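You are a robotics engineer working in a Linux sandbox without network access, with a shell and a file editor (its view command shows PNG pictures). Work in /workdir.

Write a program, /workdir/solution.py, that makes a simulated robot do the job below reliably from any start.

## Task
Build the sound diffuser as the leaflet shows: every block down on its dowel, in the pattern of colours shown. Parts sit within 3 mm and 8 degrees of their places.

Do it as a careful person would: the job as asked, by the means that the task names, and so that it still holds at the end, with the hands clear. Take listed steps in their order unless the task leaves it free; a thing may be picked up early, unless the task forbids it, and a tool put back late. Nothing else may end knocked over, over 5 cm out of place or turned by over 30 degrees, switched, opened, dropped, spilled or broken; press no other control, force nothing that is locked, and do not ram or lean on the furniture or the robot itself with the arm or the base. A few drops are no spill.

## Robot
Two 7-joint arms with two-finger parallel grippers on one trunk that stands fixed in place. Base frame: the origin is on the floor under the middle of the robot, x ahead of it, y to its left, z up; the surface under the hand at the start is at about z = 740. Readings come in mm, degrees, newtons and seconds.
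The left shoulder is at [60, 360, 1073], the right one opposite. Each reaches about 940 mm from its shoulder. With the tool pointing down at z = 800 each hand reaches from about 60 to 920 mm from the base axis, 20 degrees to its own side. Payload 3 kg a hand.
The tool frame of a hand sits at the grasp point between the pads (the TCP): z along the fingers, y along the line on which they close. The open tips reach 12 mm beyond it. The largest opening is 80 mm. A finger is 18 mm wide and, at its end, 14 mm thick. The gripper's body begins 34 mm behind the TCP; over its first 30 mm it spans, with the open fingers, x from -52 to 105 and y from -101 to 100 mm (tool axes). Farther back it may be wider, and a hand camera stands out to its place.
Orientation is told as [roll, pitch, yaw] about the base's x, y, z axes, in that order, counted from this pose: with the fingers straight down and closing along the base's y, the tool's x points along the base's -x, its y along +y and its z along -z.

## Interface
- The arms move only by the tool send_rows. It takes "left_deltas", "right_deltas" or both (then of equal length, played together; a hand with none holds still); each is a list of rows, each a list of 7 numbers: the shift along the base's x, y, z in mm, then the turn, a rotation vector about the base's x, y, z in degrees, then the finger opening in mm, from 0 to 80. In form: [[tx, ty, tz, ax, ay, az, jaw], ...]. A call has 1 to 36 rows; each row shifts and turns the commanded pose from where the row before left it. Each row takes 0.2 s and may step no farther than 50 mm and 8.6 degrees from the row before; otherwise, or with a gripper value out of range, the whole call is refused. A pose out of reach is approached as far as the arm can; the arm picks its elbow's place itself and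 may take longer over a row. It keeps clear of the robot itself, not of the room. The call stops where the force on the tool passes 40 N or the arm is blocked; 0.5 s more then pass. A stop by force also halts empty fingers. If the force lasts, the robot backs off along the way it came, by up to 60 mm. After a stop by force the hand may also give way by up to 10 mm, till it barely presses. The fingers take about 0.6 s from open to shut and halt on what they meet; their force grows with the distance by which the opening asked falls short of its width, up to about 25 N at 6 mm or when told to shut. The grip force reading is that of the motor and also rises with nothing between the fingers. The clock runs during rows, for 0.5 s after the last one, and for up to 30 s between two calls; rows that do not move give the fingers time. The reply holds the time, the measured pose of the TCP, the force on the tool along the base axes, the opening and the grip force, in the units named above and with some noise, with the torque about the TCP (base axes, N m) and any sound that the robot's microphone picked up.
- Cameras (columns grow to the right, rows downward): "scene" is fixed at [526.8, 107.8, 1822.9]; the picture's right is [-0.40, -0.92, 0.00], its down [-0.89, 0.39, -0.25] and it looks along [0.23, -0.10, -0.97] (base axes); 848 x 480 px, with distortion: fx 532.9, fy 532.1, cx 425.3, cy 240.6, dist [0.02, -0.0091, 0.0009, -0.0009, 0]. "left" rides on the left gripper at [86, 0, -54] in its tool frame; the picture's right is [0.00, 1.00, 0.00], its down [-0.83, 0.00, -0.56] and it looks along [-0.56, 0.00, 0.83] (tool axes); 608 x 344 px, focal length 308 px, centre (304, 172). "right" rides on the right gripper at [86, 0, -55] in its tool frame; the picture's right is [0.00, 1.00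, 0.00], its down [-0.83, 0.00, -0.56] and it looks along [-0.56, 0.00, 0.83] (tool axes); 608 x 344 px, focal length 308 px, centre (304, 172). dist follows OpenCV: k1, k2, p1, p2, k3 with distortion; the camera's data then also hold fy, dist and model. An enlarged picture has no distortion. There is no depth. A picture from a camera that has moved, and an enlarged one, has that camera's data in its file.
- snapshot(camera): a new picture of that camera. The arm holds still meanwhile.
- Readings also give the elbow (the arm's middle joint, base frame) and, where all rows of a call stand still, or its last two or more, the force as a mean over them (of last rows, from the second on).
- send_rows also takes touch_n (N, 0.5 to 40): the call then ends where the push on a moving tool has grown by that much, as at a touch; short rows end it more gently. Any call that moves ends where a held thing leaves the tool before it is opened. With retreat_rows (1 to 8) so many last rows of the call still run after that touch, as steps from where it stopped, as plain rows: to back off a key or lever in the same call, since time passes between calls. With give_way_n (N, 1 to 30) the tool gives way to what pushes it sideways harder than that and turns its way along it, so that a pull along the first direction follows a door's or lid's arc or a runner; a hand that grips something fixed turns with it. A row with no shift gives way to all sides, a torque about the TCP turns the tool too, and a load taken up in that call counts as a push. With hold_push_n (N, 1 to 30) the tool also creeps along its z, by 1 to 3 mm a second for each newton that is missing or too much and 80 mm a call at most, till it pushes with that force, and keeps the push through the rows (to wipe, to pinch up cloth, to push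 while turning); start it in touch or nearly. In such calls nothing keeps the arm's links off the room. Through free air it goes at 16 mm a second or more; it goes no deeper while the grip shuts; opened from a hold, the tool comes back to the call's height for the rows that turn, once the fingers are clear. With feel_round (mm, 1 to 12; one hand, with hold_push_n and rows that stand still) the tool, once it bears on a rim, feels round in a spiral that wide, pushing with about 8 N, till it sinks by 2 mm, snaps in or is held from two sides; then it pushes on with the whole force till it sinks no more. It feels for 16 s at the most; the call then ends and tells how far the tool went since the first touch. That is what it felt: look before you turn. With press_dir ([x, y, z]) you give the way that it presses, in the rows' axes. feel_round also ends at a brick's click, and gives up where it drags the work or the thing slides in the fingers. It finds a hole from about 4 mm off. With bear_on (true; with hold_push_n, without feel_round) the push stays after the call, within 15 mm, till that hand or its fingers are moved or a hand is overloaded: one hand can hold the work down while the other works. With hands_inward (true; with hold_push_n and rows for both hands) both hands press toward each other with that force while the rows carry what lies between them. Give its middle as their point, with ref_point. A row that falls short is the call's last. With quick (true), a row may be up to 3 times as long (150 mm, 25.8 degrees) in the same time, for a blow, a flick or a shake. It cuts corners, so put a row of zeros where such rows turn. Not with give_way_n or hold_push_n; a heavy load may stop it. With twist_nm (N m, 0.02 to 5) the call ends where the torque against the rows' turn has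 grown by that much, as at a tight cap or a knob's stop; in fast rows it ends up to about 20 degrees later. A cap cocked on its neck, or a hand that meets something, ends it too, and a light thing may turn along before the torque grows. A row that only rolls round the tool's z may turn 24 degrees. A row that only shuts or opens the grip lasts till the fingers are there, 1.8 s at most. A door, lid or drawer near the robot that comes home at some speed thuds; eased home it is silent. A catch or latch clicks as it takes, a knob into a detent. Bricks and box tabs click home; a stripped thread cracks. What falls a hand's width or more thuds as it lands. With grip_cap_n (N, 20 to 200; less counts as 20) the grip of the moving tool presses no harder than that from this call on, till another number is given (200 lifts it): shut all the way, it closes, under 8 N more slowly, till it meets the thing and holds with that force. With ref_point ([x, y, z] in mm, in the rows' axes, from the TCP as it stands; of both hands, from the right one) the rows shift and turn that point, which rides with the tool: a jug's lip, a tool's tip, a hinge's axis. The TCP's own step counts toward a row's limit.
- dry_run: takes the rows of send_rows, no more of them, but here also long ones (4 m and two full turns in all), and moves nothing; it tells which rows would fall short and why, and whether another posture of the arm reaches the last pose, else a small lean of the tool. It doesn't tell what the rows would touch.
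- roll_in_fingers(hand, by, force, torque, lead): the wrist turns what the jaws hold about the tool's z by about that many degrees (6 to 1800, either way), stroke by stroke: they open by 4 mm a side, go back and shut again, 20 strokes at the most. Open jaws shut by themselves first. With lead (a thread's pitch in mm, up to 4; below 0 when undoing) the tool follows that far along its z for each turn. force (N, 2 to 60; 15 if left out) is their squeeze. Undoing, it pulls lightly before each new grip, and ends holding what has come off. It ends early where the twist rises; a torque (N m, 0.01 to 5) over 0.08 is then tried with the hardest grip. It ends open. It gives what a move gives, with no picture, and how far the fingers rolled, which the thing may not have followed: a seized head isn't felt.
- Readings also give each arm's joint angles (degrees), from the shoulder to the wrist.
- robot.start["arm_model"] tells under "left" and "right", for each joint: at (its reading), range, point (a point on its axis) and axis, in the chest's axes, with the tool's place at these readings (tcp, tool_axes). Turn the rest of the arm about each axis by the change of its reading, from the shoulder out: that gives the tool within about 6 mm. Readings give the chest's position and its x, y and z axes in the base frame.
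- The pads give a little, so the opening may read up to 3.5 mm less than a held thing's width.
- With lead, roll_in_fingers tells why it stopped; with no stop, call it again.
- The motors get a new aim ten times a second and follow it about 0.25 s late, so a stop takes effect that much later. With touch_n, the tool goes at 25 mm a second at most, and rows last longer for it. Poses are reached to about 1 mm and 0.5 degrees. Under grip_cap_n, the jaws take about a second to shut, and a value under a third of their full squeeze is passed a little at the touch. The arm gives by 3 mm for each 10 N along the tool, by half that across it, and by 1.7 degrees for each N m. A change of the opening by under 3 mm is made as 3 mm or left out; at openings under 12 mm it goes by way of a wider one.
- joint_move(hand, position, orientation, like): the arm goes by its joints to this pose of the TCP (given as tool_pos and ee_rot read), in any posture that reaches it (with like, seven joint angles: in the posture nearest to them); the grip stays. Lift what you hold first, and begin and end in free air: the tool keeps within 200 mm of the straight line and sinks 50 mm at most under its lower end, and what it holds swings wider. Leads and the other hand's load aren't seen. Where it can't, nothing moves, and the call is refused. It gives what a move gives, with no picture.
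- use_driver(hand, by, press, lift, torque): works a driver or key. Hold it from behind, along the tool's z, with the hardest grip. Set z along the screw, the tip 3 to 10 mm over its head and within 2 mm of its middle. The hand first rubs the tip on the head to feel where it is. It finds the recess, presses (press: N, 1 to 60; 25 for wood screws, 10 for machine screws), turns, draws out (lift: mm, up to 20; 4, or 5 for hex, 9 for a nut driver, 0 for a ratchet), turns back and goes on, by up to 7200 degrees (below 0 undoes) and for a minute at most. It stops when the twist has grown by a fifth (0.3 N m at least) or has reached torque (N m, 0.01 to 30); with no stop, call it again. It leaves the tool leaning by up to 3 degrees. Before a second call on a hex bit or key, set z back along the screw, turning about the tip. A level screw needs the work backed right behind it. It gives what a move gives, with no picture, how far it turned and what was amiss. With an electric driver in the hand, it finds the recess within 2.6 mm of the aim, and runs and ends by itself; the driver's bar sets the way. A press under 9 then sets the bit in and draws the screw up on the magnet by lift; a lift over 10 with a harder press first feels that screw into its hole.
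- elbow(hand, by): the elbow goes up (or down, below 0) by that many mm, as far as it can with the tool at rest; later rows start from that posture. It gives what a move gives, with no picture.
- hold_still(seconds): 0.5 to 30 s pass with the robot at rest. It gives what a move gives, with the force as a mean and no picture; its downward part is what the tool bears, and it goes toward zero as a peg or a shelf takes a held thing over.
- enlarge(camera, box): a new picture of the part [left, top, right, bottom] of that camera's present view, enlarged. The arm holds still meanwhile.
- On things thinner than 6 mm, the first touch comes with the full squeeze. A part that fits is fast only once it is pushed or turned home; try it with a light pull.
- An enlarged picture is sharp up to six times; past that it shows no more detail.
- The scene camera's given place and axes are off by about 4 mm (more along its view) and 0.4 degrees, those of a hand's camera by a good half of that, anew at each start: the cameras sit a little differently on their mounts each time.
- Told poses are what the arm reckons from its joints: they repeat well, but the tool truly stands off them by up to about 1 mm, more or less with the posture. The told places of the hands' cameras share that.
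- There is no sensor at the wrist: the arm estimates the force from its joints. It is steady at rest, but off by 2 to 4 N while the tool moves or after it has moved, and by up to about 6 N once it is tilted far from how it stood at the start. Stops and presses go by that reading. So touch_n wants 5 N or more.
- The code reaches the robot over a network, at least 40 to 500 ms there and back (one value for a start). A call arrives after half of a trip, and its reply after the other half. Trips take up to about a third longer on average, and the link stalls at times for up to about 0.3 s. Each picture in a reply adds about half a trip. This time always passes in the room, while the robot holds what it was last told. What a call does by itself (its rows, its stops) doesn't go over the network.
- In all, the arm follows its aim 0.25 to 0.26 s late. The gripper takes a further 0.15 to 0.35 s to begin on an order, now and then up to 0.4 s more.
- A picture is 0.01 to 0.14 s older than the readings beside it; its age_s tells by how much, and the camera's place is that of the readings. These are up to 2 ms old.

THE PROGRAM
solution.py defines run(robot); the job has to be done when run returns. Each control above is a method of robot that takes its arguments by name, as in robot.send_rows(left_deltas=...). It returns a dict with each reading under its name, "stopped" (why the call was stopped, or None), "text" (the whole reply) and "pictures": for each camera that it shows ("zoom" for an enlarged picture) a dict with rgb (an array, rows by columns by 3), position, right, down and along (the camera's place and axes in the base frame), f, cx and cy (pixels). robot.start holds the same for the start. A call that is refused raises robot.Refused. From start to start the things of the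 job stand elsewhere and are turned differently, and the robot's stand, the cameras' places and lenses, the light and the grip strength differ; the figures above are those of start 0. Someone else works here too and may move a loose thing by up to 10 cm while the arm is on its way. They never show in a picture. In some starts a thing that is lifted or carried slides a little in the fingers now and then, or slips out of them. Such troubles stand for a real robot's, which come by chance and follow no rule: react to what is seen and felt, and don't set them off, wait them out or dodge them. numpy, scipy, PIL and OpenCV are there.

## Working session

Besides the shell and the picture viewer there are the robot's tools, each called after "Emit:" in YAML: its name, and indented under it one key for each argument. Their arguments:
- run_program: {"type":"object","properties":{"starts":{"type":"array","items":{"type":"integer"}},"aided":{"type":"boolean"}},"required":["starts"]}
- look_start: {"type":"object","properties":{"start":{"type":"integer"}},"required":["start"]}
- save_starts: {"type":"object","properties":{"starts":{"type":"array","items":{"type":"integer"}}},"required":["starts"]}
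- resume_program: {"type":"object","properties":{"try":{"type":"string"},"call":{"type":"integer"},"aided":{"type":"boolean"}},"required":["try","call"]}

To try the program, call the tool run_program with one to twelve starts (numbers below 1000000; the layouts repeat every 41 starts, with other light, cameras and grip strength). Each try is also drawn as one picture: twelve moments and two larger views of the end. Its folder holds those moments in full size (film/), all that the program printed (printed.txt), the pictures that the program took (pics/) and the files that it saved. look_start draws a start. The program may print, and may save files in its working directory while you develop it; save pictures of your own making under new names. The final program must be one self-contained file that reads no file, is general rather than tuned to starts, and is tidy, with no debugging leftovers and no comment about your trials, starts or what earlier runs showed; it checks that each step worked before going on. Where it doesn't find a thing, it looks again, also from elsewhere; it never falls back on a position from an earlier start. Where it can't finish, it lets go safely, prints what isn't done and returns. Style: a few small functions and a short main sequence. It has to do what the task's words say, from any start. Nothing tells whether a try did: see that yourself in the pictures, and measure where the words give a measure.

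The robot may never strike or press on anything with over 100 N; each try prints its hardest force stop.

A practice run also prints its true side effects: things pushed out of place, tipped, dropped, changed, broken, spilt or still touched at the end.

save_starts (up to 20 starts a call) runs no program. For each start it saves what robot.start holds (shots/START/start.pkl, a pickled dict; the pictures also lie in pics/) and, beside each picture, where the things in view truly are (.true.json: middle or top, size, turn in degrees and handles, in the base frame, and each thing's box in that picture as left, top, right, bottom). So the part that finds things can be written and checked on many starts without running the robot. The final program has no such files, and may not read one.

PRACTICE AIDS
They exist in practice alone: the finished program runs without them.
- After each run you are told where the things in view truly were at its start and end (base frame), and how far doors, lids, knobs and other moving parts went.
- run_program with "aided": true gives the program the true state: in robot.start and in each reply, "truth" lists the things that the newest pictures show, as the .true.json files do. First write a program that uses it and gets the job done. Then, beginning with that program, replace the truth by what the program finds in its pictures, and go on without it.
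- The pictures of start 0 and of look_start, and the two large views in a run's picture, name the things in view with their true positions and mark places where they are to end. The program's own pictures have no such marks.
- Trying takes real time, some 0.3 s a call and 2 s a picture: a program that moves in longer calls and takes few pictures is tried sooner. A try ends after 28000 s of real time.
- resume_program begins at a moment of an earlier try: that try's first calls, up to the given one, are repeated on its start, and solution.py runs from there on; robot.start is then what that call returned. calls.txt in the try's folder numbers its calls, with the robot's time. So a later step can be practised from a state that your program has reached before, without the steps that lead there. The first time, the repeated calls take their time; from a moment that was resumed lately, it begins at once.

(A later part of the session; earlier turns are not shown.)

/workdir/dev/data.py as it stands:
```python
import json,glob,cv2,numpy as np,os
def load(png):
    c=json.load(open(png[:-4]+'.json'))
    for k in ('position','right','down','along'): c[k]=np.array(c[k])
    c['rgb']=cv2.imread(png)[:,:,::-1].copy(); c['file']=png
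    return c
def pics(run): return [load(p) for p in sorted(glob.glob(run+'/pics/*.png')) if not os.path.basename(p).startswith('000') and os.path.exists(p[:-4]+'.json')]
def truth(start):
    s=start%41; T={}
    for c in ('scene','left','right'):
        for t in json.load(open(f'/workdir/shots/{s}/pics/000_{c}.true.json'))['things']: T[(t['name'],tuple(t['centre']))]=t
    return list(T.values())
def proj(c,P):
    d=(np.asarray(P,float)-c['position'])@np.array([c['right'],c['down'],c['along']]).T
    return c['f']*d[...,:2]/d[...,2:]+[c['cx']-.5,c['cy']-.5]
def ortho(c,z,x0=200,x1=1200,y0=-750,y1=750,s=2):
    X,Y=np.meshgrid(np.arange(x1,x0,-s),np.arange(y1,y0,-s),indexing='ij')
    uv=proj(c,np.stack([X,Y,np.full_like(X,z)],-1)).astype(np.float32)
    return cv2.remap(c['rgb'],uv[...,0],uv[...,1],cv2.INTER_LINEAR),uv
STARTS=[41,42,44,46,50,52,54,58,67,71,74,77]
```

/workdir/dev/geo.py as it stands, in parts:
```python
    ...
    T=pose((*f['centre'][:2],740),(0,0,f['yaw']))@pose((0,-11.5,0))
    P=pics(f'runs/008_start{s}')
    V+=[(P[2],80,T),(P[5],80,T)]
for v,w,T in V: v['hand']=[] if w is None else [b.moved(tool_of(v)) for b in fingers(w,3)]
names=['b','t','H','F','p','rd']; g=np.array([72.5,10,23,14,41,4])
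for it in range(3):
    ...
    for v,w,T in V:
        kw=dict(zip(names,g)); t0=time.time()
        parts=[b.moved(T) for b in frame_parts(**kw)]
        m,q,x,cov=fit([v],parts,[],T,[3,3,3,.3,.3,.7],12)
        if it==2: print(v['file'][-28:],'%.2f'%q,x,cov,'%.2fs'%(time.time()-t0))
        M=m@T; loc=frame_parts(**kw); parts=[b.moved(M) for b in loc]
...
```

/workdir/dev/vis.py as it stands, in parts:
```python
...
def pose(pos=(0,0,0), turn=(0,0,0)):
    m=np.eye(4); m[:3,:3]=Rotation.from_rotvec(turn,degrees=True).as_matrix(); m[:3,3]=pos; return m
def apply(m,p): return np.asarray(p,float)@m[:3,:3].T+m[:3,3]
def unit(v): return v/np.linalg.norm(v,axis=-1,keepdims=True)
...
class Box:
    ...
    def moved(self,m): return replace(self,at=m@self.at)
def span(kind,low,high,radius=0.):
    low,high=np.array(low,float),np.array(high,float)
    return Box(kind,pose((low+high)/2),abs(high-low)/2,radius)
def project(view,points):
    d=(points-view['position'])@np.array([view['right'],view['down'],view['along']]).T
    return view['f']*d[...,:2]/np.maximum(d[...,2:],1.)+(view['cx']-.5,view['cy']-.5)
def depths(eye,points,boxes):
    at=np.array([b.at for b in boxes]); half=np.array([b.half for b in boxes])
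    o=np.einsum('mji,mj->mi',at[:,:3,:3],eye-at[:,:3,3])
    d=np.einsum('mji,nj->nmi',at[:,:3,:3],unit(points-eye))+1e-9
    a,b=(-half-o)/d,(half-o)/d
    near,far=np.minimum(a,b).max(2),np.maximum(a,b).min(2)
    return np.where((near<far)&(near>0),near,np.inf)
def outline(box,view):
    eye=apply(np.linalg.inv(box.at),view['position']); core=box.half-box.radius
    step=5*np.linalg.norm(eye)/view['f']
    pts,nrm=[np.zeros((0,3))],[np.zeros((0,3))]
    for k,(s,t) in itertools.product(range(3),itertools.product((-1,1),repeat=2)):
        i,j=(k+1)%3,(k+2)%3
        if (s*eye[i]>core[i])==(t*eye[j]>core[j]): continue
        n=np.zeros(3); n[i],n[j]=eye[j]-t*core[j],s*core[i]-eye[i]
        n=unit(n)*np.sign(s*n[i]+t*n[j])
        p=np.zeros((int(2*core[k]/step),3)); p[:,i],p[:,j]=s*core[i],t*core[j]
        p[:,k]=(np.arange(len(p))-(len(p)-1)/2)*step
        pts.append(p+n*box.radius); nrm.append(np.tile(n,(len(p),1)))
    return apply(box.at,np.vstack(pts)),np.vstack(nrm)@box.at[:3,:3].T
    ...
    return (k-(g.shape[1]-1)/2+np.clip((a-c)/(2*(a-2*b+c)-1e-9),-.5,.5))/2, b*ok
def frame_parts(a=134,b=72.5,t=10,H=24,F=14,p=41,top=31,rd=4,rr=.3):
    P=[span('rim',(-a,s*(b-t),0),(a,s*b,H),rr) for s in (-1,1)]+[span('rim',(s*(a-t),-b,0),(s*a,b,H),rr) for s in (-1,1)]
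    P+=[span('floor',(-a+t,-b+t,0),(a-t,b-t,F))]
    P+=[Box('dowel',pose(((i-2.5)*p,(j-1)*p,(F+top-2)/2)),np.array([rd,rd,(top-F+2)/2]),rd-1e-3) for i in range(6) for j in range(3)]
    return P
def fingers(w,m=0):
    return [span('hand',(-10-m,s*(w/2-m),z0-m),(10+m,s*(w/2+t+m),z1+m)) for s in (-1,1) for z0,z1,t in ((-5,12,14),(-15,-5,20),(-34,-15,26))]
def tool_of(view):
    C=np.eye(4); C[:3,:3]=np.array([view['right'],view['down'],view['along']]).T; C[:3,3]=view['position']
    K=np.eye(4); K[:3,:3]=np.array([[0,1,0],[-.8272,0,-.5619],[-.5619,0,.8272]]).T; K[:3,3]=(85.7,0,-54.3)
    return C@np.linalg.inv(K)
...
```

```bash
cd /workdir; python3 - <<'E'
s=open('dev/vis.py').read()
s=s.replace("top=31,rd=4,rr=.3):","top=31,rd=4,rr=.3,Z=0):").replace("(-a,s*(b-t),0),(a,s*b,H)","(-a,s*(b-t),Z),(a,s*b,H)").replace("(s*(a-t),-b,0),(s*a,b,H)","(s*(a-t),-b,Z),(s*a,b,H)").replace("(-a+t,-b+t,0)","(-a+t,-b+t,8)")
open('dev/vis.py','w').write(s)
s=open('dev/geo.py').read()
s=s.replace("names=['b','t','H','F','p','rd']; g=np.array([72.5,10,23,14,41,4])","names=['b','t','H','Z','p','rd']; g=np.array([72.25,10,22,2,41.2,4]);Z=[]").replace("kw=dict(zip(names,g));","kw=dict(zip(names,g));kw['F']=15;").replace("range(3)","range(5)")
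s=s.replace("        if it==2: print(v['file'][-28:],'%.2f'%q,x,cov,'%.2fs'%(time.time()-t0))","        if it==4: Z.append(x)")
s+="print(np.mean(Z[7:],0),np.std(Z[7:],0));print(np.array(Z[:7]))"
open('dev/geo.py','w').write(s)
E
python3 dev/geo.py; python3 - <<'E'
import cv2,numpy as np
a=cv2.imread('/workdir/runs/005_start0/pics/040_right.png')[170:344,400:608]
a=cv2.resize((255*(a/255.)**.5).astype(np.uint8),None,fx=4,fy=4,interpolation=cv2.INTER_CUBIC)
b=cv2.imread('/workdir/runs/005_start0/pics/037_right.png')[0:174,270:478]
b=cv2.resize((255*(b/255.)**.5).astype(np.uint8),None,fx=4,fy=4,interpolation=cv2.INTER_CUBIC)
cv2.imwrite('/workdir/view/m1.png',np.hstack([a,b]))
E
```

```text
{'b': 72.27, 't': 9.97, 'H': 21.66, 'Z': 3.54, 'p': 41.19, 'rd': 3.95} bias px -0.10276537530168221
{'b': 72.26, 't': 9.93, 'H': 21.47, 'Z': 3.63, 'p': 41.2, 'rd': 3.94} bias px -0.08938706797347473
{'b': 72.26, 't': 9.9, 'H': 21.27, 'Z': 3.55, 'p': 41.2, 'rd': 3.94} bias px -0.07764960866997495
{'b': 72.25, 't': 9.89, 'H': 21.07, 'Z': 3.45, 'p': 41.21, 'rd': 3.94} bias px -0.0648195978000775
{'b': 72.26, 't': 9.89, 'H': 20.93, 'Z': 3.42, 'p': 41.21, 'rd': 3.95} bias px -0.05620592962196957
[-0.27 -0.29  1.15 -0.01 -0.03 -0.05] [1.96 1.98 2.8  0.15 0.17 0.19]
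[[ -1.82   1.14   1.74  -0.06   0.15   0.03]
 [ -1.38   2.47   1.67  -0.15   0.17   0.03]
 [ -1.4    2.46   0.95   0.08   0.27  -0.02]
 [ -2.74   4.68   3.49   0.06   0.05   0.01]
 [  0.63  -1.44   0.22  -0.39  -0.07   0.09]
 [  0.28  -1.18   0.85  -0.35  -0.08   0.04]
 [  2.07   1.78 -14.54   0.58   0.07  -0.14]]
```

View /workdir/view/m1.png

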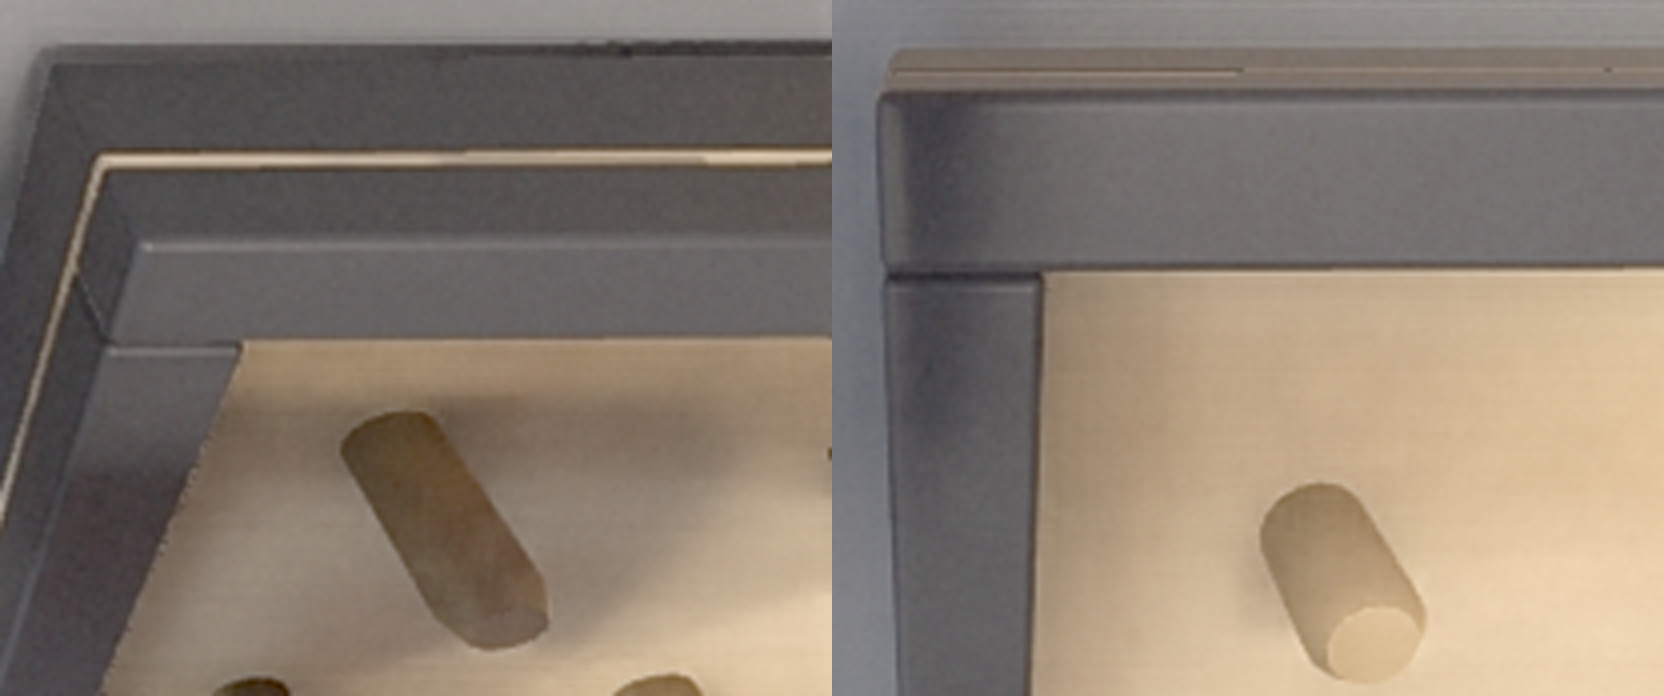

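```bash
cd /workdir; python3 - <<'E'
import sys; sys.path.insert(0,'dev')
from data import *
c=load('runs/005_start0/pics/040_right.png'); print(c['position'])
g=c['rgb'][:,550:570].astype(float).mean((1,2))
print([(i,int(g[i])) for i in range(177,187)],[(i,int(g[i])) for i in range(205,213)],[(i,int(g[i])) for i in range(227,234)],[(i,int(g[i])) for i in range(251,258)])
def tn(row):
    d=c['along']+c['down']*(row-172)/c['f']+c['right']*(560-304)/c['f']
    v=np.array([np.cos(np.radians(-40)),np.sin(np.radians(-40)),0])
    return d@v/-d[2]
t=[tn(r) for r in (181.75,183.5,209.2,230.2,254.7)]
h=10/(t[4]-t[3]); D=h*t[3]; print(h,D,[c['position'][2]-740-D/x for x in t[:4]])
for H in (21,22,23):
    h=c['position'][2]-1.5-740-H;D=h*t[3];print(H,h*t[4]-D,[c['position'][2]-1.5-740-D/x for x in t[:4]])
E
```

```text
[585.2 -99.7 819.6]
[(177, 80), (178, 82), (179, 64), (180, 37), (181, 16), (182, 13), (183, 13), (184, 26), (185, 28), (186, 28)] [(205, 28), (206, 21), (207, 45), (208, 118), (209, 94), (210, 70), (211, 29), (212, 25)] [(227, 30), (228, 35), (229, 41), (230, 46), (231, 51), (232, 43), (233, 42)] [(251, 40), (252, 39), (253, 36), (254, 51), (255, 85), (256, 79), (257, 74)]
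60.79180261401181 60.97283473875973 [np.float64(-3.7617624314013938), np.float64(-2.7744184299938013), np.float64(10.113248465103254), np.float64(18.808197385988215)]
21 9.392713745066537 [np.float64(-0.19931718023947553), np.float64(0.7280667770735363), np.float64(12.833083375815235), np.float64(21.0)]
22 9.228217882631043 [np.float64(1.1719493202901106), np.float64(2.083091877299921), np.float64(13.976111687972576), np.float64(22.0)]
23 9.063722020195556 [np.float64(2.5432158208196967), np.float64(3.438116977526306), np.float64(15.119140000129931), np.float64(23.0)]
```

```bash
cd /workdir; for rr in 0.6 1.0; do sed "s/kw\['F'\]=15;/kw['F']=15;kw['rr']=$rr;/; s/72.25,10,22,2,41.2,4/72.2,10,23,3,41.2,4/" dev/geo.py > dev/geo2.py; python3 dev/geo2.py | head -6; done
```

```text
{'b': 72.27, 't': 9.96, 'H': 22.2, 'Z': 3.92, 'p': 41.19, 'rd': 3.93} bias px -0.07568984586314695
{'b': 72.27, 't': 9.91, 'H': 21.85, 'Z': 3.8, 'p': 41.2, 'rd': 3.93} bias px -0.060867616115308186
{'b': 72.26, 't': 9.9, 'H': 21.62, 'Z': 3.54, 'p': 41.21, 'rd': 3.94} bias px -0.06668887152771716
{'b': 72.25, 't': 9.9, 'H': 21.4, 'Z': 3.32, 'p': 41.21, 'rd': 3.94} bias px -0.06213916914301046
{'b': 72.25, 't': 9.89, 'H': 21.2, 'Z': 3.22, 'p': 41.21, 'rd': 3.95} bias px -0.051566768448559466
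[-0.27 -0.29  1.07 -0.01 -0.03 -0.06] [1.96 1.98 2.81 0.15 0.18 0.2 ]
{'b': 72.26, 't': 9.95, 'H': 22.14, 'Z': 3.42, 'p': 41.2, 'rd': 3.93} bias px -0.05963383380495479
{'b': 72.26, 't': 9.92, 'H': 21.84, 'Z': 3.21, 'p': 41.2, 'rd': 3.94} bias px -0.05790132667604979
{'b': 72.24, 't': 9.91, 'H': 21.63, 'Z': 2.99, 'p': 41.2, 'rd': 3.94} bias px -0.055195532576149314
{'b': 72.25, 't': 9.91, 'H': 21.48, 'Z': 2.84, 'p': 41.2, 'rd': 3.95} bias px -0.06084669483526007
{'b': 72.25, 't': 9.91, 'H': 21.36, 'Z': 2.79, 'p': 41.2, 'rd': 3.95} bias px -0.052183864962784654
[-0.27 -0.28  1.29 -0.01 -0.03 -0.05] [1.96 1.98 2.84 0.15 0.18 0.2 ]
```

```bash
cd /workdir
cat > dev/colstats.py <<'E'
import sys; sys.path.insert(0,'dev')
from data import *
from vis import *
import collections
S=collections.defaultdict(list)
def feat(c):
    im=cv2.GaussianBlur(c['rgb'].astype(np.float32),(0,0),1)+3
    mx=im.max(2);mn=im.min(2)
    m=((mx-mn)<.3*mx)&(mx>50)&(mx<200); m[250:]=False
    L=np.log(im/np.median(im[m],0))
    return np.stack([L[...,0]-L[...,1],L[...,1]-L[...,2],L.max(2)],-1)
rng=np.random.default_rng(0)
for s in STARTS:
    P=pics(f'runs/008_start{s}'); T=truth(s)
    B=[Box(t['name'].split()[0],pose(t['centre'],(0,0,t['yaw'])),np.array(t['size'])/2) for t in T]
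    for c in P[:6]:
        F=feat(c); uv=rng.uniform((0,0),(607,250),(6000,2)).astype(int)
        pts=c['position']+c['along']+np.outer((uv[:,0]-303.5)/c['f'],c['right'])+np.outer((uv[:,1]-171.5)/c['f'],c['down'])
        d1=depths(c['position'],pts,[replace(b,half=b.half+6) for b in B]); d2=depths(c['position'],pts,[replace(b,half=b.half-6) for b in B])
        f=F[uv[:,1],uv[:,0]]
        for k,b in enumerate(B): S[b.kind].append(f[(d1.argmin(1)==k)&np.isfinite(d2[:,k])])
        S['bg'].append(f[np.isinf(d1.min(1))][::4])
cols={'bg':(130,130,130),'diffuser':(0,200,0),'cream':(0,255,255),'orange':(0,120,255),'blue':(255,100,0),'brown':(255,0,255)}
M=np.zeros((750,1600,3),np.uint8)
for k,col in cols.items():
    f=np.vstack(S[k]); print(k,len(f),np.median(f,0).round(2),np.percentile(f,5,0).round(2),np.percentile(f,95,0).round(2))
    f=f[rng.permutation(len(f))[:40000 if k=='bg' else 4000]]
    for (i,j,ox,oy,sy) in ((0,1,300,500,400),(0,2,1100,300,200)):
        x=np.clip(ox+f[:,i]*400,0,1599).astype(int);y=np.clip(oy-f[:,j]*sy,0,749).astype(int); M[y,x]=col
        for t in np.arange(-.6,1.21,.2): cv2.putText(M,'%.1f'%t,(int(ox+t*400)-10,745),0,.4,(255,255,255))
        for t in np.arange(-2,1.61,.2): cv2.putText(M,'%.1f'%t,(ox-300,int(oy-t*sy)+4),0,.4,(255,255,255))
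cv2.imwrite('view/m1.png',cv2.dilate(M,np.ones((2,2))))
E
python3 dev/colstats.py
```

```text
bg 86911 [ 0.04 -0.01  0.04] [-0.24 -0.43 -0.81] [0.7  0.32 0.38]
diffuser 31988 [0.26 0.28 0.45] [ 0.07 -0.07 -0.79] [0.36 0.41 0.79]
cream 2914 [0.17 0.24 0.63] [0.11 0.15 0.01] [0.27 0.32 0.84]
orange 3681 [0.59 0.74 0.46] [ 0.48  0.47 -0.37] [0.7  1.06 0.76]
blue 4488 [-0.28 -0.3  -0.12] [-0.46 -0.39 -0.83] [-0.12 -0.19  0.43]
brown 3141 [ 0.42  0.25 -0.6 ] [ 0.24  0.1  -1.12] [0.56 0.42 0.11]
```

View /workdir/view/m1.png

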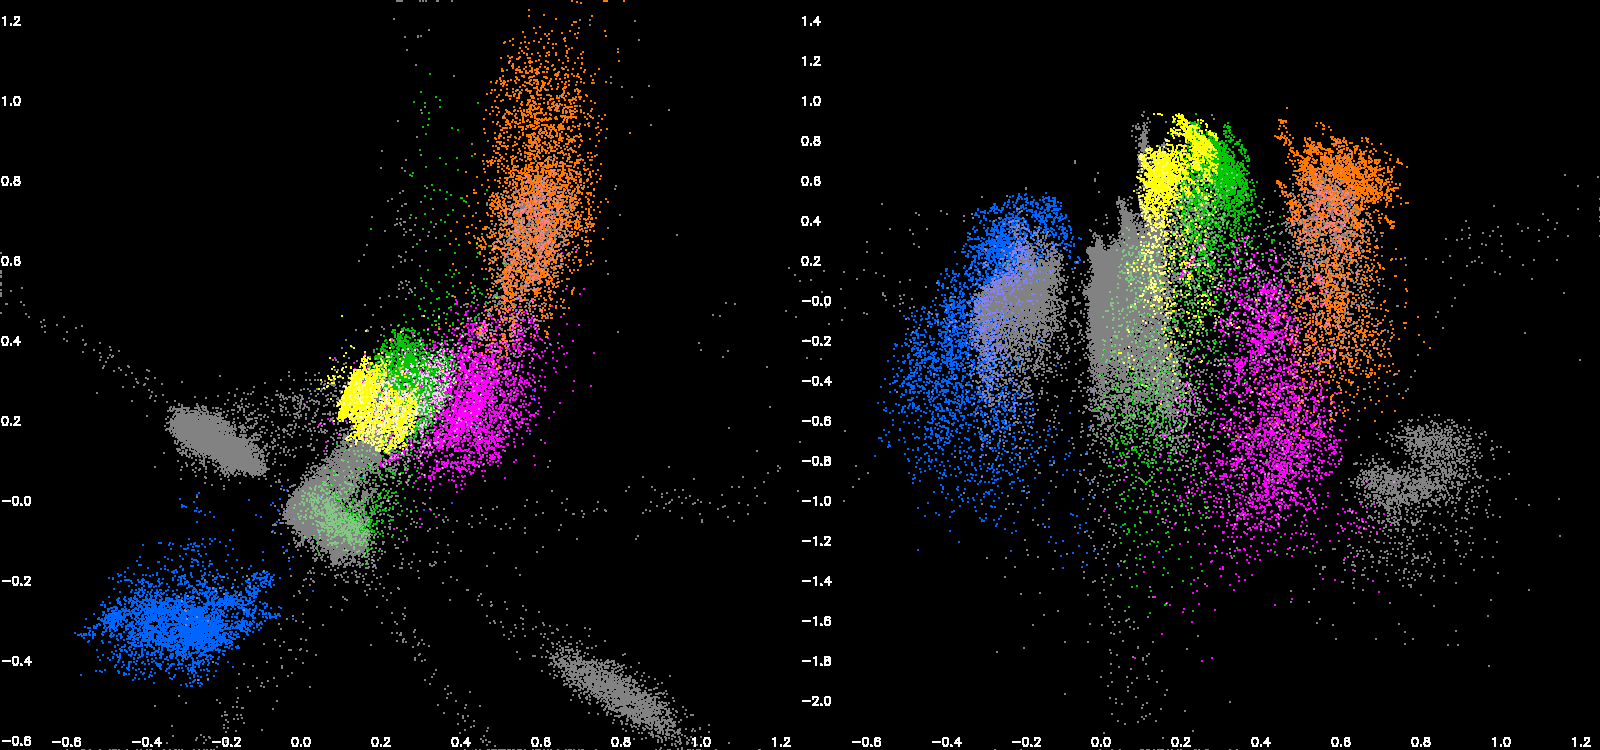

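```bash
cd /workdir; python3 - <<'E'
import sys; sys.path.insert(0,'dev')
from data import *
np.set_printoptions(precision=2,suppress=True,linewidth=200)
def grey(c):
    im=cv2.GaussianBlur(c['rgb'].astype(np.float32),(0,0),1)[:250].reshape(-1,3)+3
    L=np.log(im); f=np.stack([L[:,0]-L[:,1],L[:,1]-L[:,2]],-1)
    m=(abs(f).max(1)<.22)&(f[:,0]-f[:,1]>-.2)&(im.max(1)>45)
    return np.median(im[m],0),m.mean()
for s in STARTS[:7]:
    P=pics(f'runs/008_start{s}')
    print(s,' | '.join('%.2f %.2f %3.0f %.2f'%(np.log(g[0]/g[1]),np.log(g[1]/g[2]),g[1],m) for g,m in map(grey,P)))
    # same wall / cloth point across views
    f=[t for t in truth(s) if 'frame' in t['name']][0]
    print('   frame floor',[ (c['rgb'][int(v)-6:int(v)+7,int(u)-6:int(u)+7].mean((0,1)).round().astype(int).tolist() if 8<u<600 and 8<v<250 else None) for c in P for u,v in [proj(c,f['centre'])]])
E
```

```text
41 0.03 -0.03 117 0.72 | 0.03 -0.02 102 0.39 | 0.02 -0.03 118 0.70 | -0.02 -0.07 113 0.93 | -0.01 -0.05 101 0.40 | -0.01 -0.06 113 0.66 | -0.01 -0.05 106 0.42
   frame floor [None, [204, 166, 123], [185, 150, 109], None, [177, 149, 110], [140, 115, 86], [198, 166, 123]]
42 0.05 0.00 100 0.77 | 0.05 -0.00  84 0.50 | 0.04 -0.01  91 0.44 | -0.04 -0.09 109 0.85 | -0.02 -0.08  89 0.45 | -0.01 -0.05 115 0.50 | -0.02 -0.06 107 0.56
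   frame floor [None, [187, 151, 110], [175, 141, 102], None, None, [185, 158, 120], None]
44 0.08 0.07 132 0.80 | 0.06 0.07 110 0.45 | 0.07 0.06 128 0.65 | 0.03 -0.05 116 0.91 | 0.03 -0.05 113 0.40 | 0.04 -0.04 128 0.70 | 0.05 -0.03  98 0.43
   frame floor [None, [223, 174, 117], [166, 128, 85], None, [208, 166, 121], [199, 159, 115], [186, 147, 107]]
46 0.07 0.04 119 0.65 | 0.08 0.03  92 0.42 | 0.06 0.02 105 0.49 | 0.12 0.07  97 0.78 | 0.12 0.06  91 0.47 | 0.13 0.07 103 0.44 | 0.13 0.08  93 0.50
   frame floor [None, None, [194, 152, 105], None, [232, 173, 115], [201, 150, 99], None]
50 0.05 0.02 112 0.70 | 0.06 0.03 103 0.38 | 0.05 0.02 124 0.67 | 0.04 -0.02 107 0.90 | 0.06 0.01  98 0.37 | 0.06 0.01 113 0.63 | 0.07 0.02  93 0.39
   frame floor [None, [229, 183, 129], None, None, [191, 149, 103], [150, 114, 79], [187, 146, 100]]
52 0.07 0.05 124 0.64 | 0.07 0.05  90 0.40 | 0.06 0.04 104 0.60 | 0.01 -0.02 133 0.90 | 0.03 0.01 103 0.44 | 0.02 0.00 105 0.53 | 0.03 0.00 108 0.48
   frame floor [None, None, [171, 133, 90], None, [200, 163, 115], [155, 124, 88], None]
54 0.07 0.03  97 0.80 | 0.08 0.03  79 0.50 | 0.07 0.03  97 0.38 | 0.04 0.03  93 0.82 | 0.05 0.04  81 0.49 | 0.07 0.06 104 0.46 | 0.07 0.07  89 0.51
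   frame floor [None, [183, 144, 101], [180, 141, 97], None, None, [196, 154, 101], None]
```

```bash
cd /workdir; cat > dev/det.py <<'E'
from vis import *
HEIGHT={'cream':30.,'orange':55.,'blue':80.,'brown':105.}
# log(R/G), log(G/B), log(brightness), all against the table's grey; then their spreads
PALETTE={
 'table':((0,-.02,-.1),(.05,.07,.45)),
 'rim':((.02,-.03,-1.1),(.08,.1,.35)),
 'paper':((.04,.06,.55),(.05,.05,.2)),
 'felt':((-.27,.17,-.1),(.08,.08,.4)),
 'wall':((.75,-.45,-1.),(.15,.15,.4)),
 'brass':((.28,1.1,.3),(.09,.35,.45)),
 'cream':((.16,.27,.35),(.07,.08,.38)),
 'orange':((.56,.76,.25),(.09,.22,.45)),
 'blue':((-.32,-.28,-.25),(.13,.08,.45)),
 'brown':((.38,.27,-.7),(.1,.12,.4))}
NAMES=list(PALETTE)
def table_grey(view):
    rgb=cv2.GaussianBlur(view['rgb'][:250].astype(np.float32),(0,0),1).reshape(-1,3)+3
    rg,gb=-np.diff(np.log(rgb)).T
    return np.median(rgb[(abs(rg)<.25)&(abs(gb)<.25)&(rg-gb>-.2)&(rgb.max(1)>45)],0)
def classify(rgb,grey):
    log=np.log((cv2.GaussianBlur(rgb.astype(np.float32),(0,0),1)+3)/grey)
    f=np.dstack([-np.diff(log),log.max(2)])
    cost=[(((f-m)/s)**2).sum(2)+2*np.log(s).sum() for m,s in PALETTE.values()]
    return np.argmin(cost,0).astype(np.uint8)
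def corners(box): return apply(box.at,np.array(list(itertools.product((-1,1),repeat=3)))*box.half)
def prepare(view,grey,w=80):
    view['hand']=[b.moved(tool_of(view)) for b in fingers(w,3)]
    lab=classify(view['rgb'],grey)
    for b in view['hand']: cv2.fillConvexPoly(lab,cv2.convexHull(project(view,corners(b)).astype(np.int32)),255)
    view['labels']=lab
    return view
CELL=2.
GRID=np.stack(np.meshgrid(np.arange(280,1060,CELL),np.arange(-680,680,CELL),indexing='ij'),-1)
def overhead(views,z,kinds,ignore=()):
    points=np.dstack([GRID,np.full(GRID.shape[:2],z)]); hits=seen=1e-6*0
    want=np.isin(np.arange(256),[NAMES.index(k) for k in kinds]); skip=np.isin(np.arange(256),[255]+[NAMES.index(k) for k in ignore])
    for v in views:
        uv=project(v,points).astype(np.float32)
        lab=cv2.remap(v['labels'],uv,None,cv2.INTER_NEAREST,borderValue=255)
        w=unit(points-v['position'])[...,2]**8*~skip[lab]
        hits=hits+w*want[lab]; seen=seen+w
    return (hits/(seen+.01)).astype(np.float32)
def patch(half,yaw,size):
    g=(np.indices((size,size)).transpose(1,2,0)-size//2)*CELL
    return (abs(g@pose(turn=(0,0,yaw))[:2,:2])-half).max(2)
def best_match(layers,yaws):
    scores=np.array([sum(cv2.filter2D(m,-1,(k/abs(k).sum()).astype(np.float32)) for m,k in layers(y)) for y in yaws])
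    return scores.max(0),np.asarray(yaws)[scores.argmax(0)]
def find_blocks(views,kind,size):
    h=size[2]; taller=[k for k in HEIGHT if HEIGHT[k]>HEIGHT[kind]]
    solid=np.minimum(overhead(views,744+h,[kind],taller),overhead(views,752,HEIGHT))
    def layers(y):
        d=patch(np.array(size[:2])/2,y,int(max(size[:2])*.75)+11|1)
        return [(solid,(d<-2)*1.),(solid,-1.*((d>2)&(d<8)))]
    score,yaw=best_match(layers,range(0,90 if size[0]==size[1] else 180,6))
    out=[]
    while score.max()>.4:
        i=np.unravel_index(score.argmax(),score.shape)
        out.append((score[i],Box(kind,pose((*GRID[i],744+h/2),(0,0,yaw[i])),np.array(size)/2,1.)))
        score[np.linalg.norm(GRID-GRID[i],axis=2)<36]=0
    return out
E
cat > dev/t_det.py <<'E'
import sys,time; sys.path.insert(0,'dev')
from det import *
from data import *
np.set_printoptions(precision=1,suppress=True,linewidth=200)
pal=np.array([(128,128,128),(0,0,0),(255,255,255),(0,150,0),(120,0,120),(0,255,255),(150,220,240),(0,120,255),(255,100,0),(20,50,110)]+[(0,0,255)]*246,np.uint8)
ims=[]
for s in STARTS:
    P=pics(f'runs/008_start{s}')[:6]; T=truth(s); t0=time.time()
    for i,c in enumerate(P): prepare(c,table_grey(P[i//3*3]))
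    if s in (41,54,74): ims.append(np.hstack([pal[P[i]['labels']] for i in (1,4,5)]))
    line=f'{s}: '
    E=[]
    for k,h in HEIGHT.items():
        D=find_blocks(P,k,(40,40,h)); line+=k+' '+' '.join('%.2f'%a for a,b in D)+' | '
        for t in T:
            if t['name'].startswith(k):
                b=min(D,key=lambda d:np.linalg.norm(d[1].at[:2,3]-t['centre'][:2]))[1]
                E.append([*(b.at[:2,3]-t['centre'][:2]),(np.degrees(np.arctan2(b.at[1,0],b.at[0,0]))-t['yaw']+45)%90-45])
    print(line,abs(np.array(E)).max(0),'%.1fs'%(time.time()-t0))
cv2.imwrite('view/m1.png',np.vstack(ims))
E
python3 dev/t_det.py
```

```text
41: cream 0.91 0.91 0.90 0.89 0.88 0.64 0.63 0.62 0.48 0.46 0.43 0.42 0.41 | orange 0.99 0.92 0.92 0.89 0.87 0.58 0.44 0.43 | blue 0.95 0.95 0.95 0.93 | brown 0.96 0.94 0.94 0.93 0.82 0.72 |  [2. 5. 6.] 11.3s
42: cream 0.98 0.98 0.98 0.88 0.84 0.69 0.62 0.60 0.57 0.49 0.49 0.48 0.46 0.45 0.40 | orange 0.97 0.96 0.95 0.93 0.80 0.66 0.57 0.45 0.45 0.45 0.43 0.40 | blue 0.90 0.88 0.84 0.80 | brown 0.92 0.88 0.46 |  [65. 97. 12.] 11.5s
44: cream 0.97 0.97 0.94 0.91 0.89 0.80 0.75 0.59 0.58 0.57 0.49 0.47 0.46 0.45 0.45 0.44 0.42 0.42 | orange 0.94 0.94 0.91 0.85 0.83 0.54 0.46 0.44 0.44 | blue 0.99 0.93 0.86 0.84 | brown 0.96 0.91 0.91 0.80 0.70 0.56 0.43 |  [ 3.  5. 11.] 11.0s
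46: cream 0.99 0.99 0.97 0.88 0.86 0.54 0.45 0.45 0.43 | orange 0.93 0.92 0.88 0.86 0.82 0.59 0.46 0.44 | blue 0.97 0.97 0.85 0.77 | brown 0.98 0.94 0.88 0.81 |  [ 8.  3. 18.] 11.1s
50: cream 0.99 0.98 0.92 0.85 0.81 0.59 0.57 0.55 0.53 0.48 0.46 0.46 0.43 0.41 | orange 0.95 0.94 0.93 0.93 0.89 0.58 0.43 0.42 | blue 0.97 0.95 0.88 0.71 | brown 0.90 0.86 0.78 0.78 0.60 0.58 |  [ 3.  4. 12.] 11.4s
52: cream 0.99 0.95 0.94 0.91 0.91 0.54 0.49 0.49 0.46 | orange 0.98 0.95 0.93 0.89 0.64 0.55 0.50 0.44 | blue 0.97 0.96 0.65 0.57 | brown 0.92 0.91 0.90 |  [147.  17.  18.] 11.7s
54: cream 0.97 0.97 0.96 0.88 0.80 0.70 0.48 0.47 0.46 0.43 0.42 0.41 | orange 0.88 0.85 0.84 0.82 0.81 0.47 0.46 0.46 0.45 0.44 0.44 | blue 0.87 0.87 0.77 0.77 | brown 0.96 0.87 0.86 0.85 0.47 0.43 |  [2. 5. 5.] 11.6s
58: cream 0.96 0.96 0.95 0.87 0.77 0.72 0.48 0.47 0.46 0.42 0.41 | orange 0.98 0.95 0.94 0.93 0.82 0.52 0.45 0.43 | blue 0.97 0.95 0.92 0.71 | brown 0.96 0.94 0.55 |  [ 46. 100.  22.] 11.4s
67: cream 0.96 0.95 0.94 0.93 0.92 0.72 0.60 0.50 0.49 0.48 0.47 0.46 0.43 | orange 0.98 0.97 0.95 0.94 0.83 0.58 0.44 0.41 | blue 0.96 0.96 0.77 0.75 0.61 | brown 0.94 0.84 0.83 0.72 0.54 |  [ 6.  7. 13.] 11.5s
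71: cream 0.97 0.95 0.88 0.83 0.79 0.56 0.49 0.47 0.44 0.43 0.42 0.42 | orange 0.94 0.94 0.89 0.85 0.84 0.47 0.44 0.43 0.42 0.42 0.41 | blue 0.98 0.96 0.89 0.89 | brown 0.97 0.96 0.89 0.83 |  [6. 4. 7.] 11.9s
74: cream 0.99 0.98 0.96 0.94 0.90 0.48 0.47 0.44 0.41 0.40 0.40 | orange 0.98 0.96 0.95 0.87 0.76 0.50 0.45 0.43 | blue 0.93 0.91 0.91 0.81 | brown 0.97 0.93 0.82 0.59 |  [11.  7. 14.] 11.9s
77: cream 0.97 0.95 0.93 0.91 0.86 0.70 0.67 0.61 0.56 0.51 0.50 0.49 0.47 0.47 0.47 0.45 0.42 0.42 0.42 0.41 | orange 0.95 0.93 0.91 0.86 0.84 0.50 0.48 0.46 0.44 0.43 | blue 0.97 0.96 0.94 0.88 | brown 0.96 0.94 0.89 0.68 0.61 0.56 0.48 0.44 0.41 0.41 |  [136.  32.  12.] 12.0s
```

View /workdir/view/m1.png

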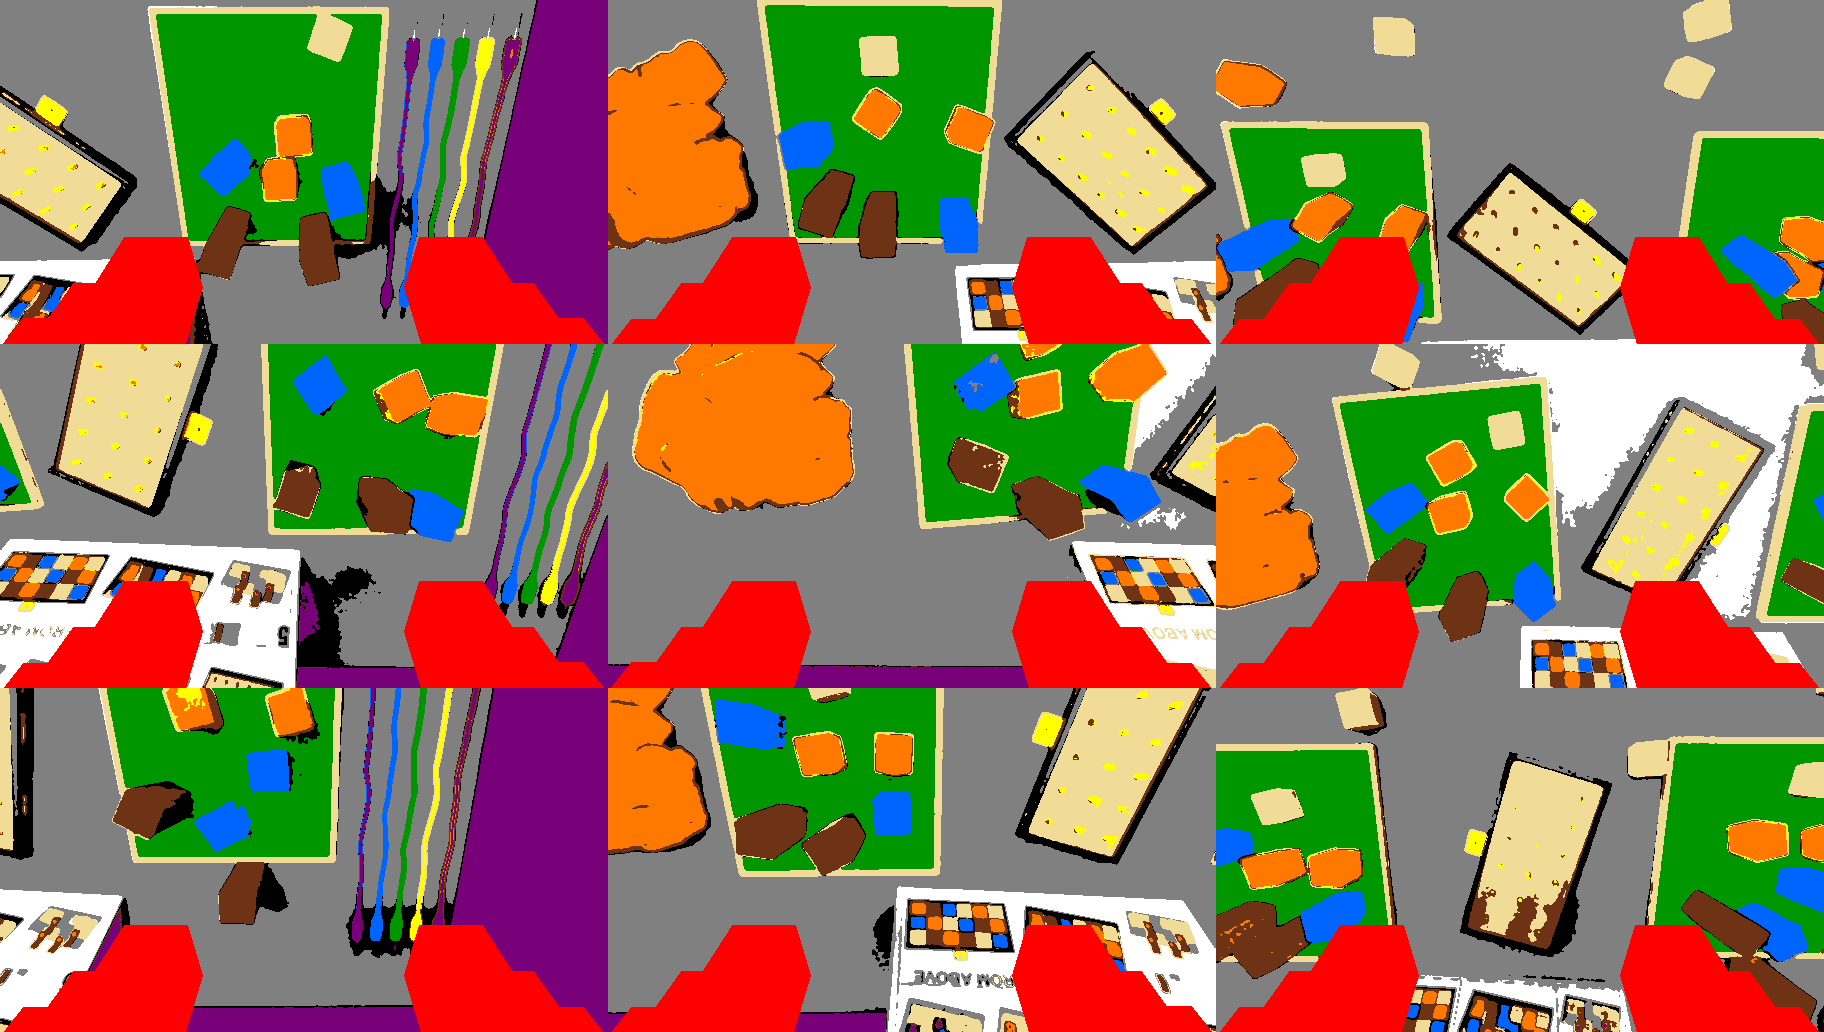

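```bash
cd /workdir; cat > dev/t_plan.py <<'E'
import sys; sys.path.insert(0,'dev')
from det import *
from data import *
def hand_boxes(w): return fingers(w)+[span('hand',(-22,-102,-115),(22,102,-33)),span('hand',(-55,-17,-88),(-28,17,-43)),span('hand',(28,-16,-95),(110,16,-46))]
def gap(A,B):
    a=np.array([b.at for b in A])[:,None];b=np.array([b.at for b in B])[None]
    ha=np.array([b.half for b in A])[:,None];hb=np.array([b.half for b in B])[None]
    Ra,Rb=a[...,:3,:3],b[...,:3,:3]; C=abs(Ra.swapaxes(-1,-2)@Rb); d=b[...,:3,3]-a[...,:3,3]
    s1=abs(np.einsum('...ji,...j->...i',Ra,d))-ha-np.einsum('...ij,...j->...i',C,hb)
    s2=abs(np.einsum('...ji,...j->...i',Rb,d))-hb-np.einsum('...ji,...j->...i',C,ha)
    return np.maximum(s1.max(-1),s2.max(-1)).min()
DOWN=pose(turn=(0,180,0))
for s in range(40):
    B=[Box(t['name'].split()[0],pose(t['centre'],(0,0,t['yaw'])),np.array(t['size'])/2) for t in truth(s) if 'block' in t['name']]
    out=[]
    for k in HEIGHT:
        while any(b.kind==k for b in B) and len(B)>1:
            c=[(max(gap([h.moved(b.at@pose((0,0,b.half[2]-7),(0,0,90*q))@DOWN) for h in hand_boxes(50)],[o for o in B if o is not b]) for q in range(4)),b) for b in B if b.kind==k]
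            g,b=max(c,key=lambda x:x[0]); B.remove(b); out.append((round(g),k))
    print(s,sorted(out)[:2],end='; ')
c=load('runs/005_start0/pics/017_right.png')
cv2.imwrite('view/m1.png',np.vstack([cv2.resize(c['rgb'][20:110,40:300,::-1],None,fx=5,fy=5,interpolation=cv2.INTER_CUBIC),cv2.resize(load('runs/005_start0/pics/040_right.png')['rgb'][240:344,0:260,::-1]*2,None,fx=5,fy=5,interpolation=cv2.INTER_CUBIC)]))
E
python3 dev/t_plan.py
```

```text
0 [(-1, 'orange'), (1, 'orange')]; 1 [(-12, 'orange'), (-11, 'orange')]; 2 [(3, 'orange'), (11, 'orange')]; 3 [(8, 'orange'), (10, 'blue')]; 4 [(-2, 'orange'), (-1, 'orange')]; 5 [(6, 'orange'), (7, 'orange')]; 6 [(14, 'blue'), (14, 'cream')]; 7 [(-1, 'orange'), (9, 'cream')]; 8 [(-2, 'orange'), (-1, 'orange')]; 9 [(-11, 'orange'), (11, 'orange')]; 10 [(0, 'orange'), (6, 'orange')]; 11 [(-11, 'orange'), (-9, 'orange')]; 12 [(2, 'blue'), (6, 'orange')]; 13 [(2, 'cream'), (10, 'orange')]; 14 [(-5, 'orange'), (9, 'cream')]; 15 [(6, 'blue'), (8, 'blue')]; 16 [(1, 'orange'), (7, 'cream')]; 17 [(9, 'orange'), (14, 'blue')]; 18 [(1, 'orange'), (11, 'orange')]; 19 [(0, 'orange'), (1, 'orange')]; 20 [(1, 'orange'), (1, 'orange')]; 21 [(-11, 'orange'), (14, 'orange')]; 22 [(1, 'orange'), (6, 'orange')]; 23 [(1, 'orange'), (1, 'orange')]; 24 [(1, 'orange'), (2, 'cream')]; 25 [(-6, 'orange'), (9, 'orange')]; 26 [(0, 'orange'), (6, 'orange')]; 27 [(1, 'orange'), (6, 'blue')]; 28 [(5, 'cream'), (11, 'cream')]; 29 [(1, 'cream'), (1, 'orange')]; 30 [(2, 'cream'), (3, 'orange')]; 31 [(-3, 'orange'), (8, 'cream')]; 32 [(1, 'orange'), (4, 'blue')]; 33 [(6, 'orange'), (12, 'cream')]; 34 [(-4, 'orange'), (0, 'orange')]; 35 [(-8, 'orange'), (1, 'orange')]; 36 [(10, 'orange'), (12, 'orange')]; 37 [(-11, 'cream'), (0, 'orange')]; 38 [(-5, 'orange'),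 (2, 'orange')]; 39 [(2, 'cream'), (7, 'cream')]; 
```

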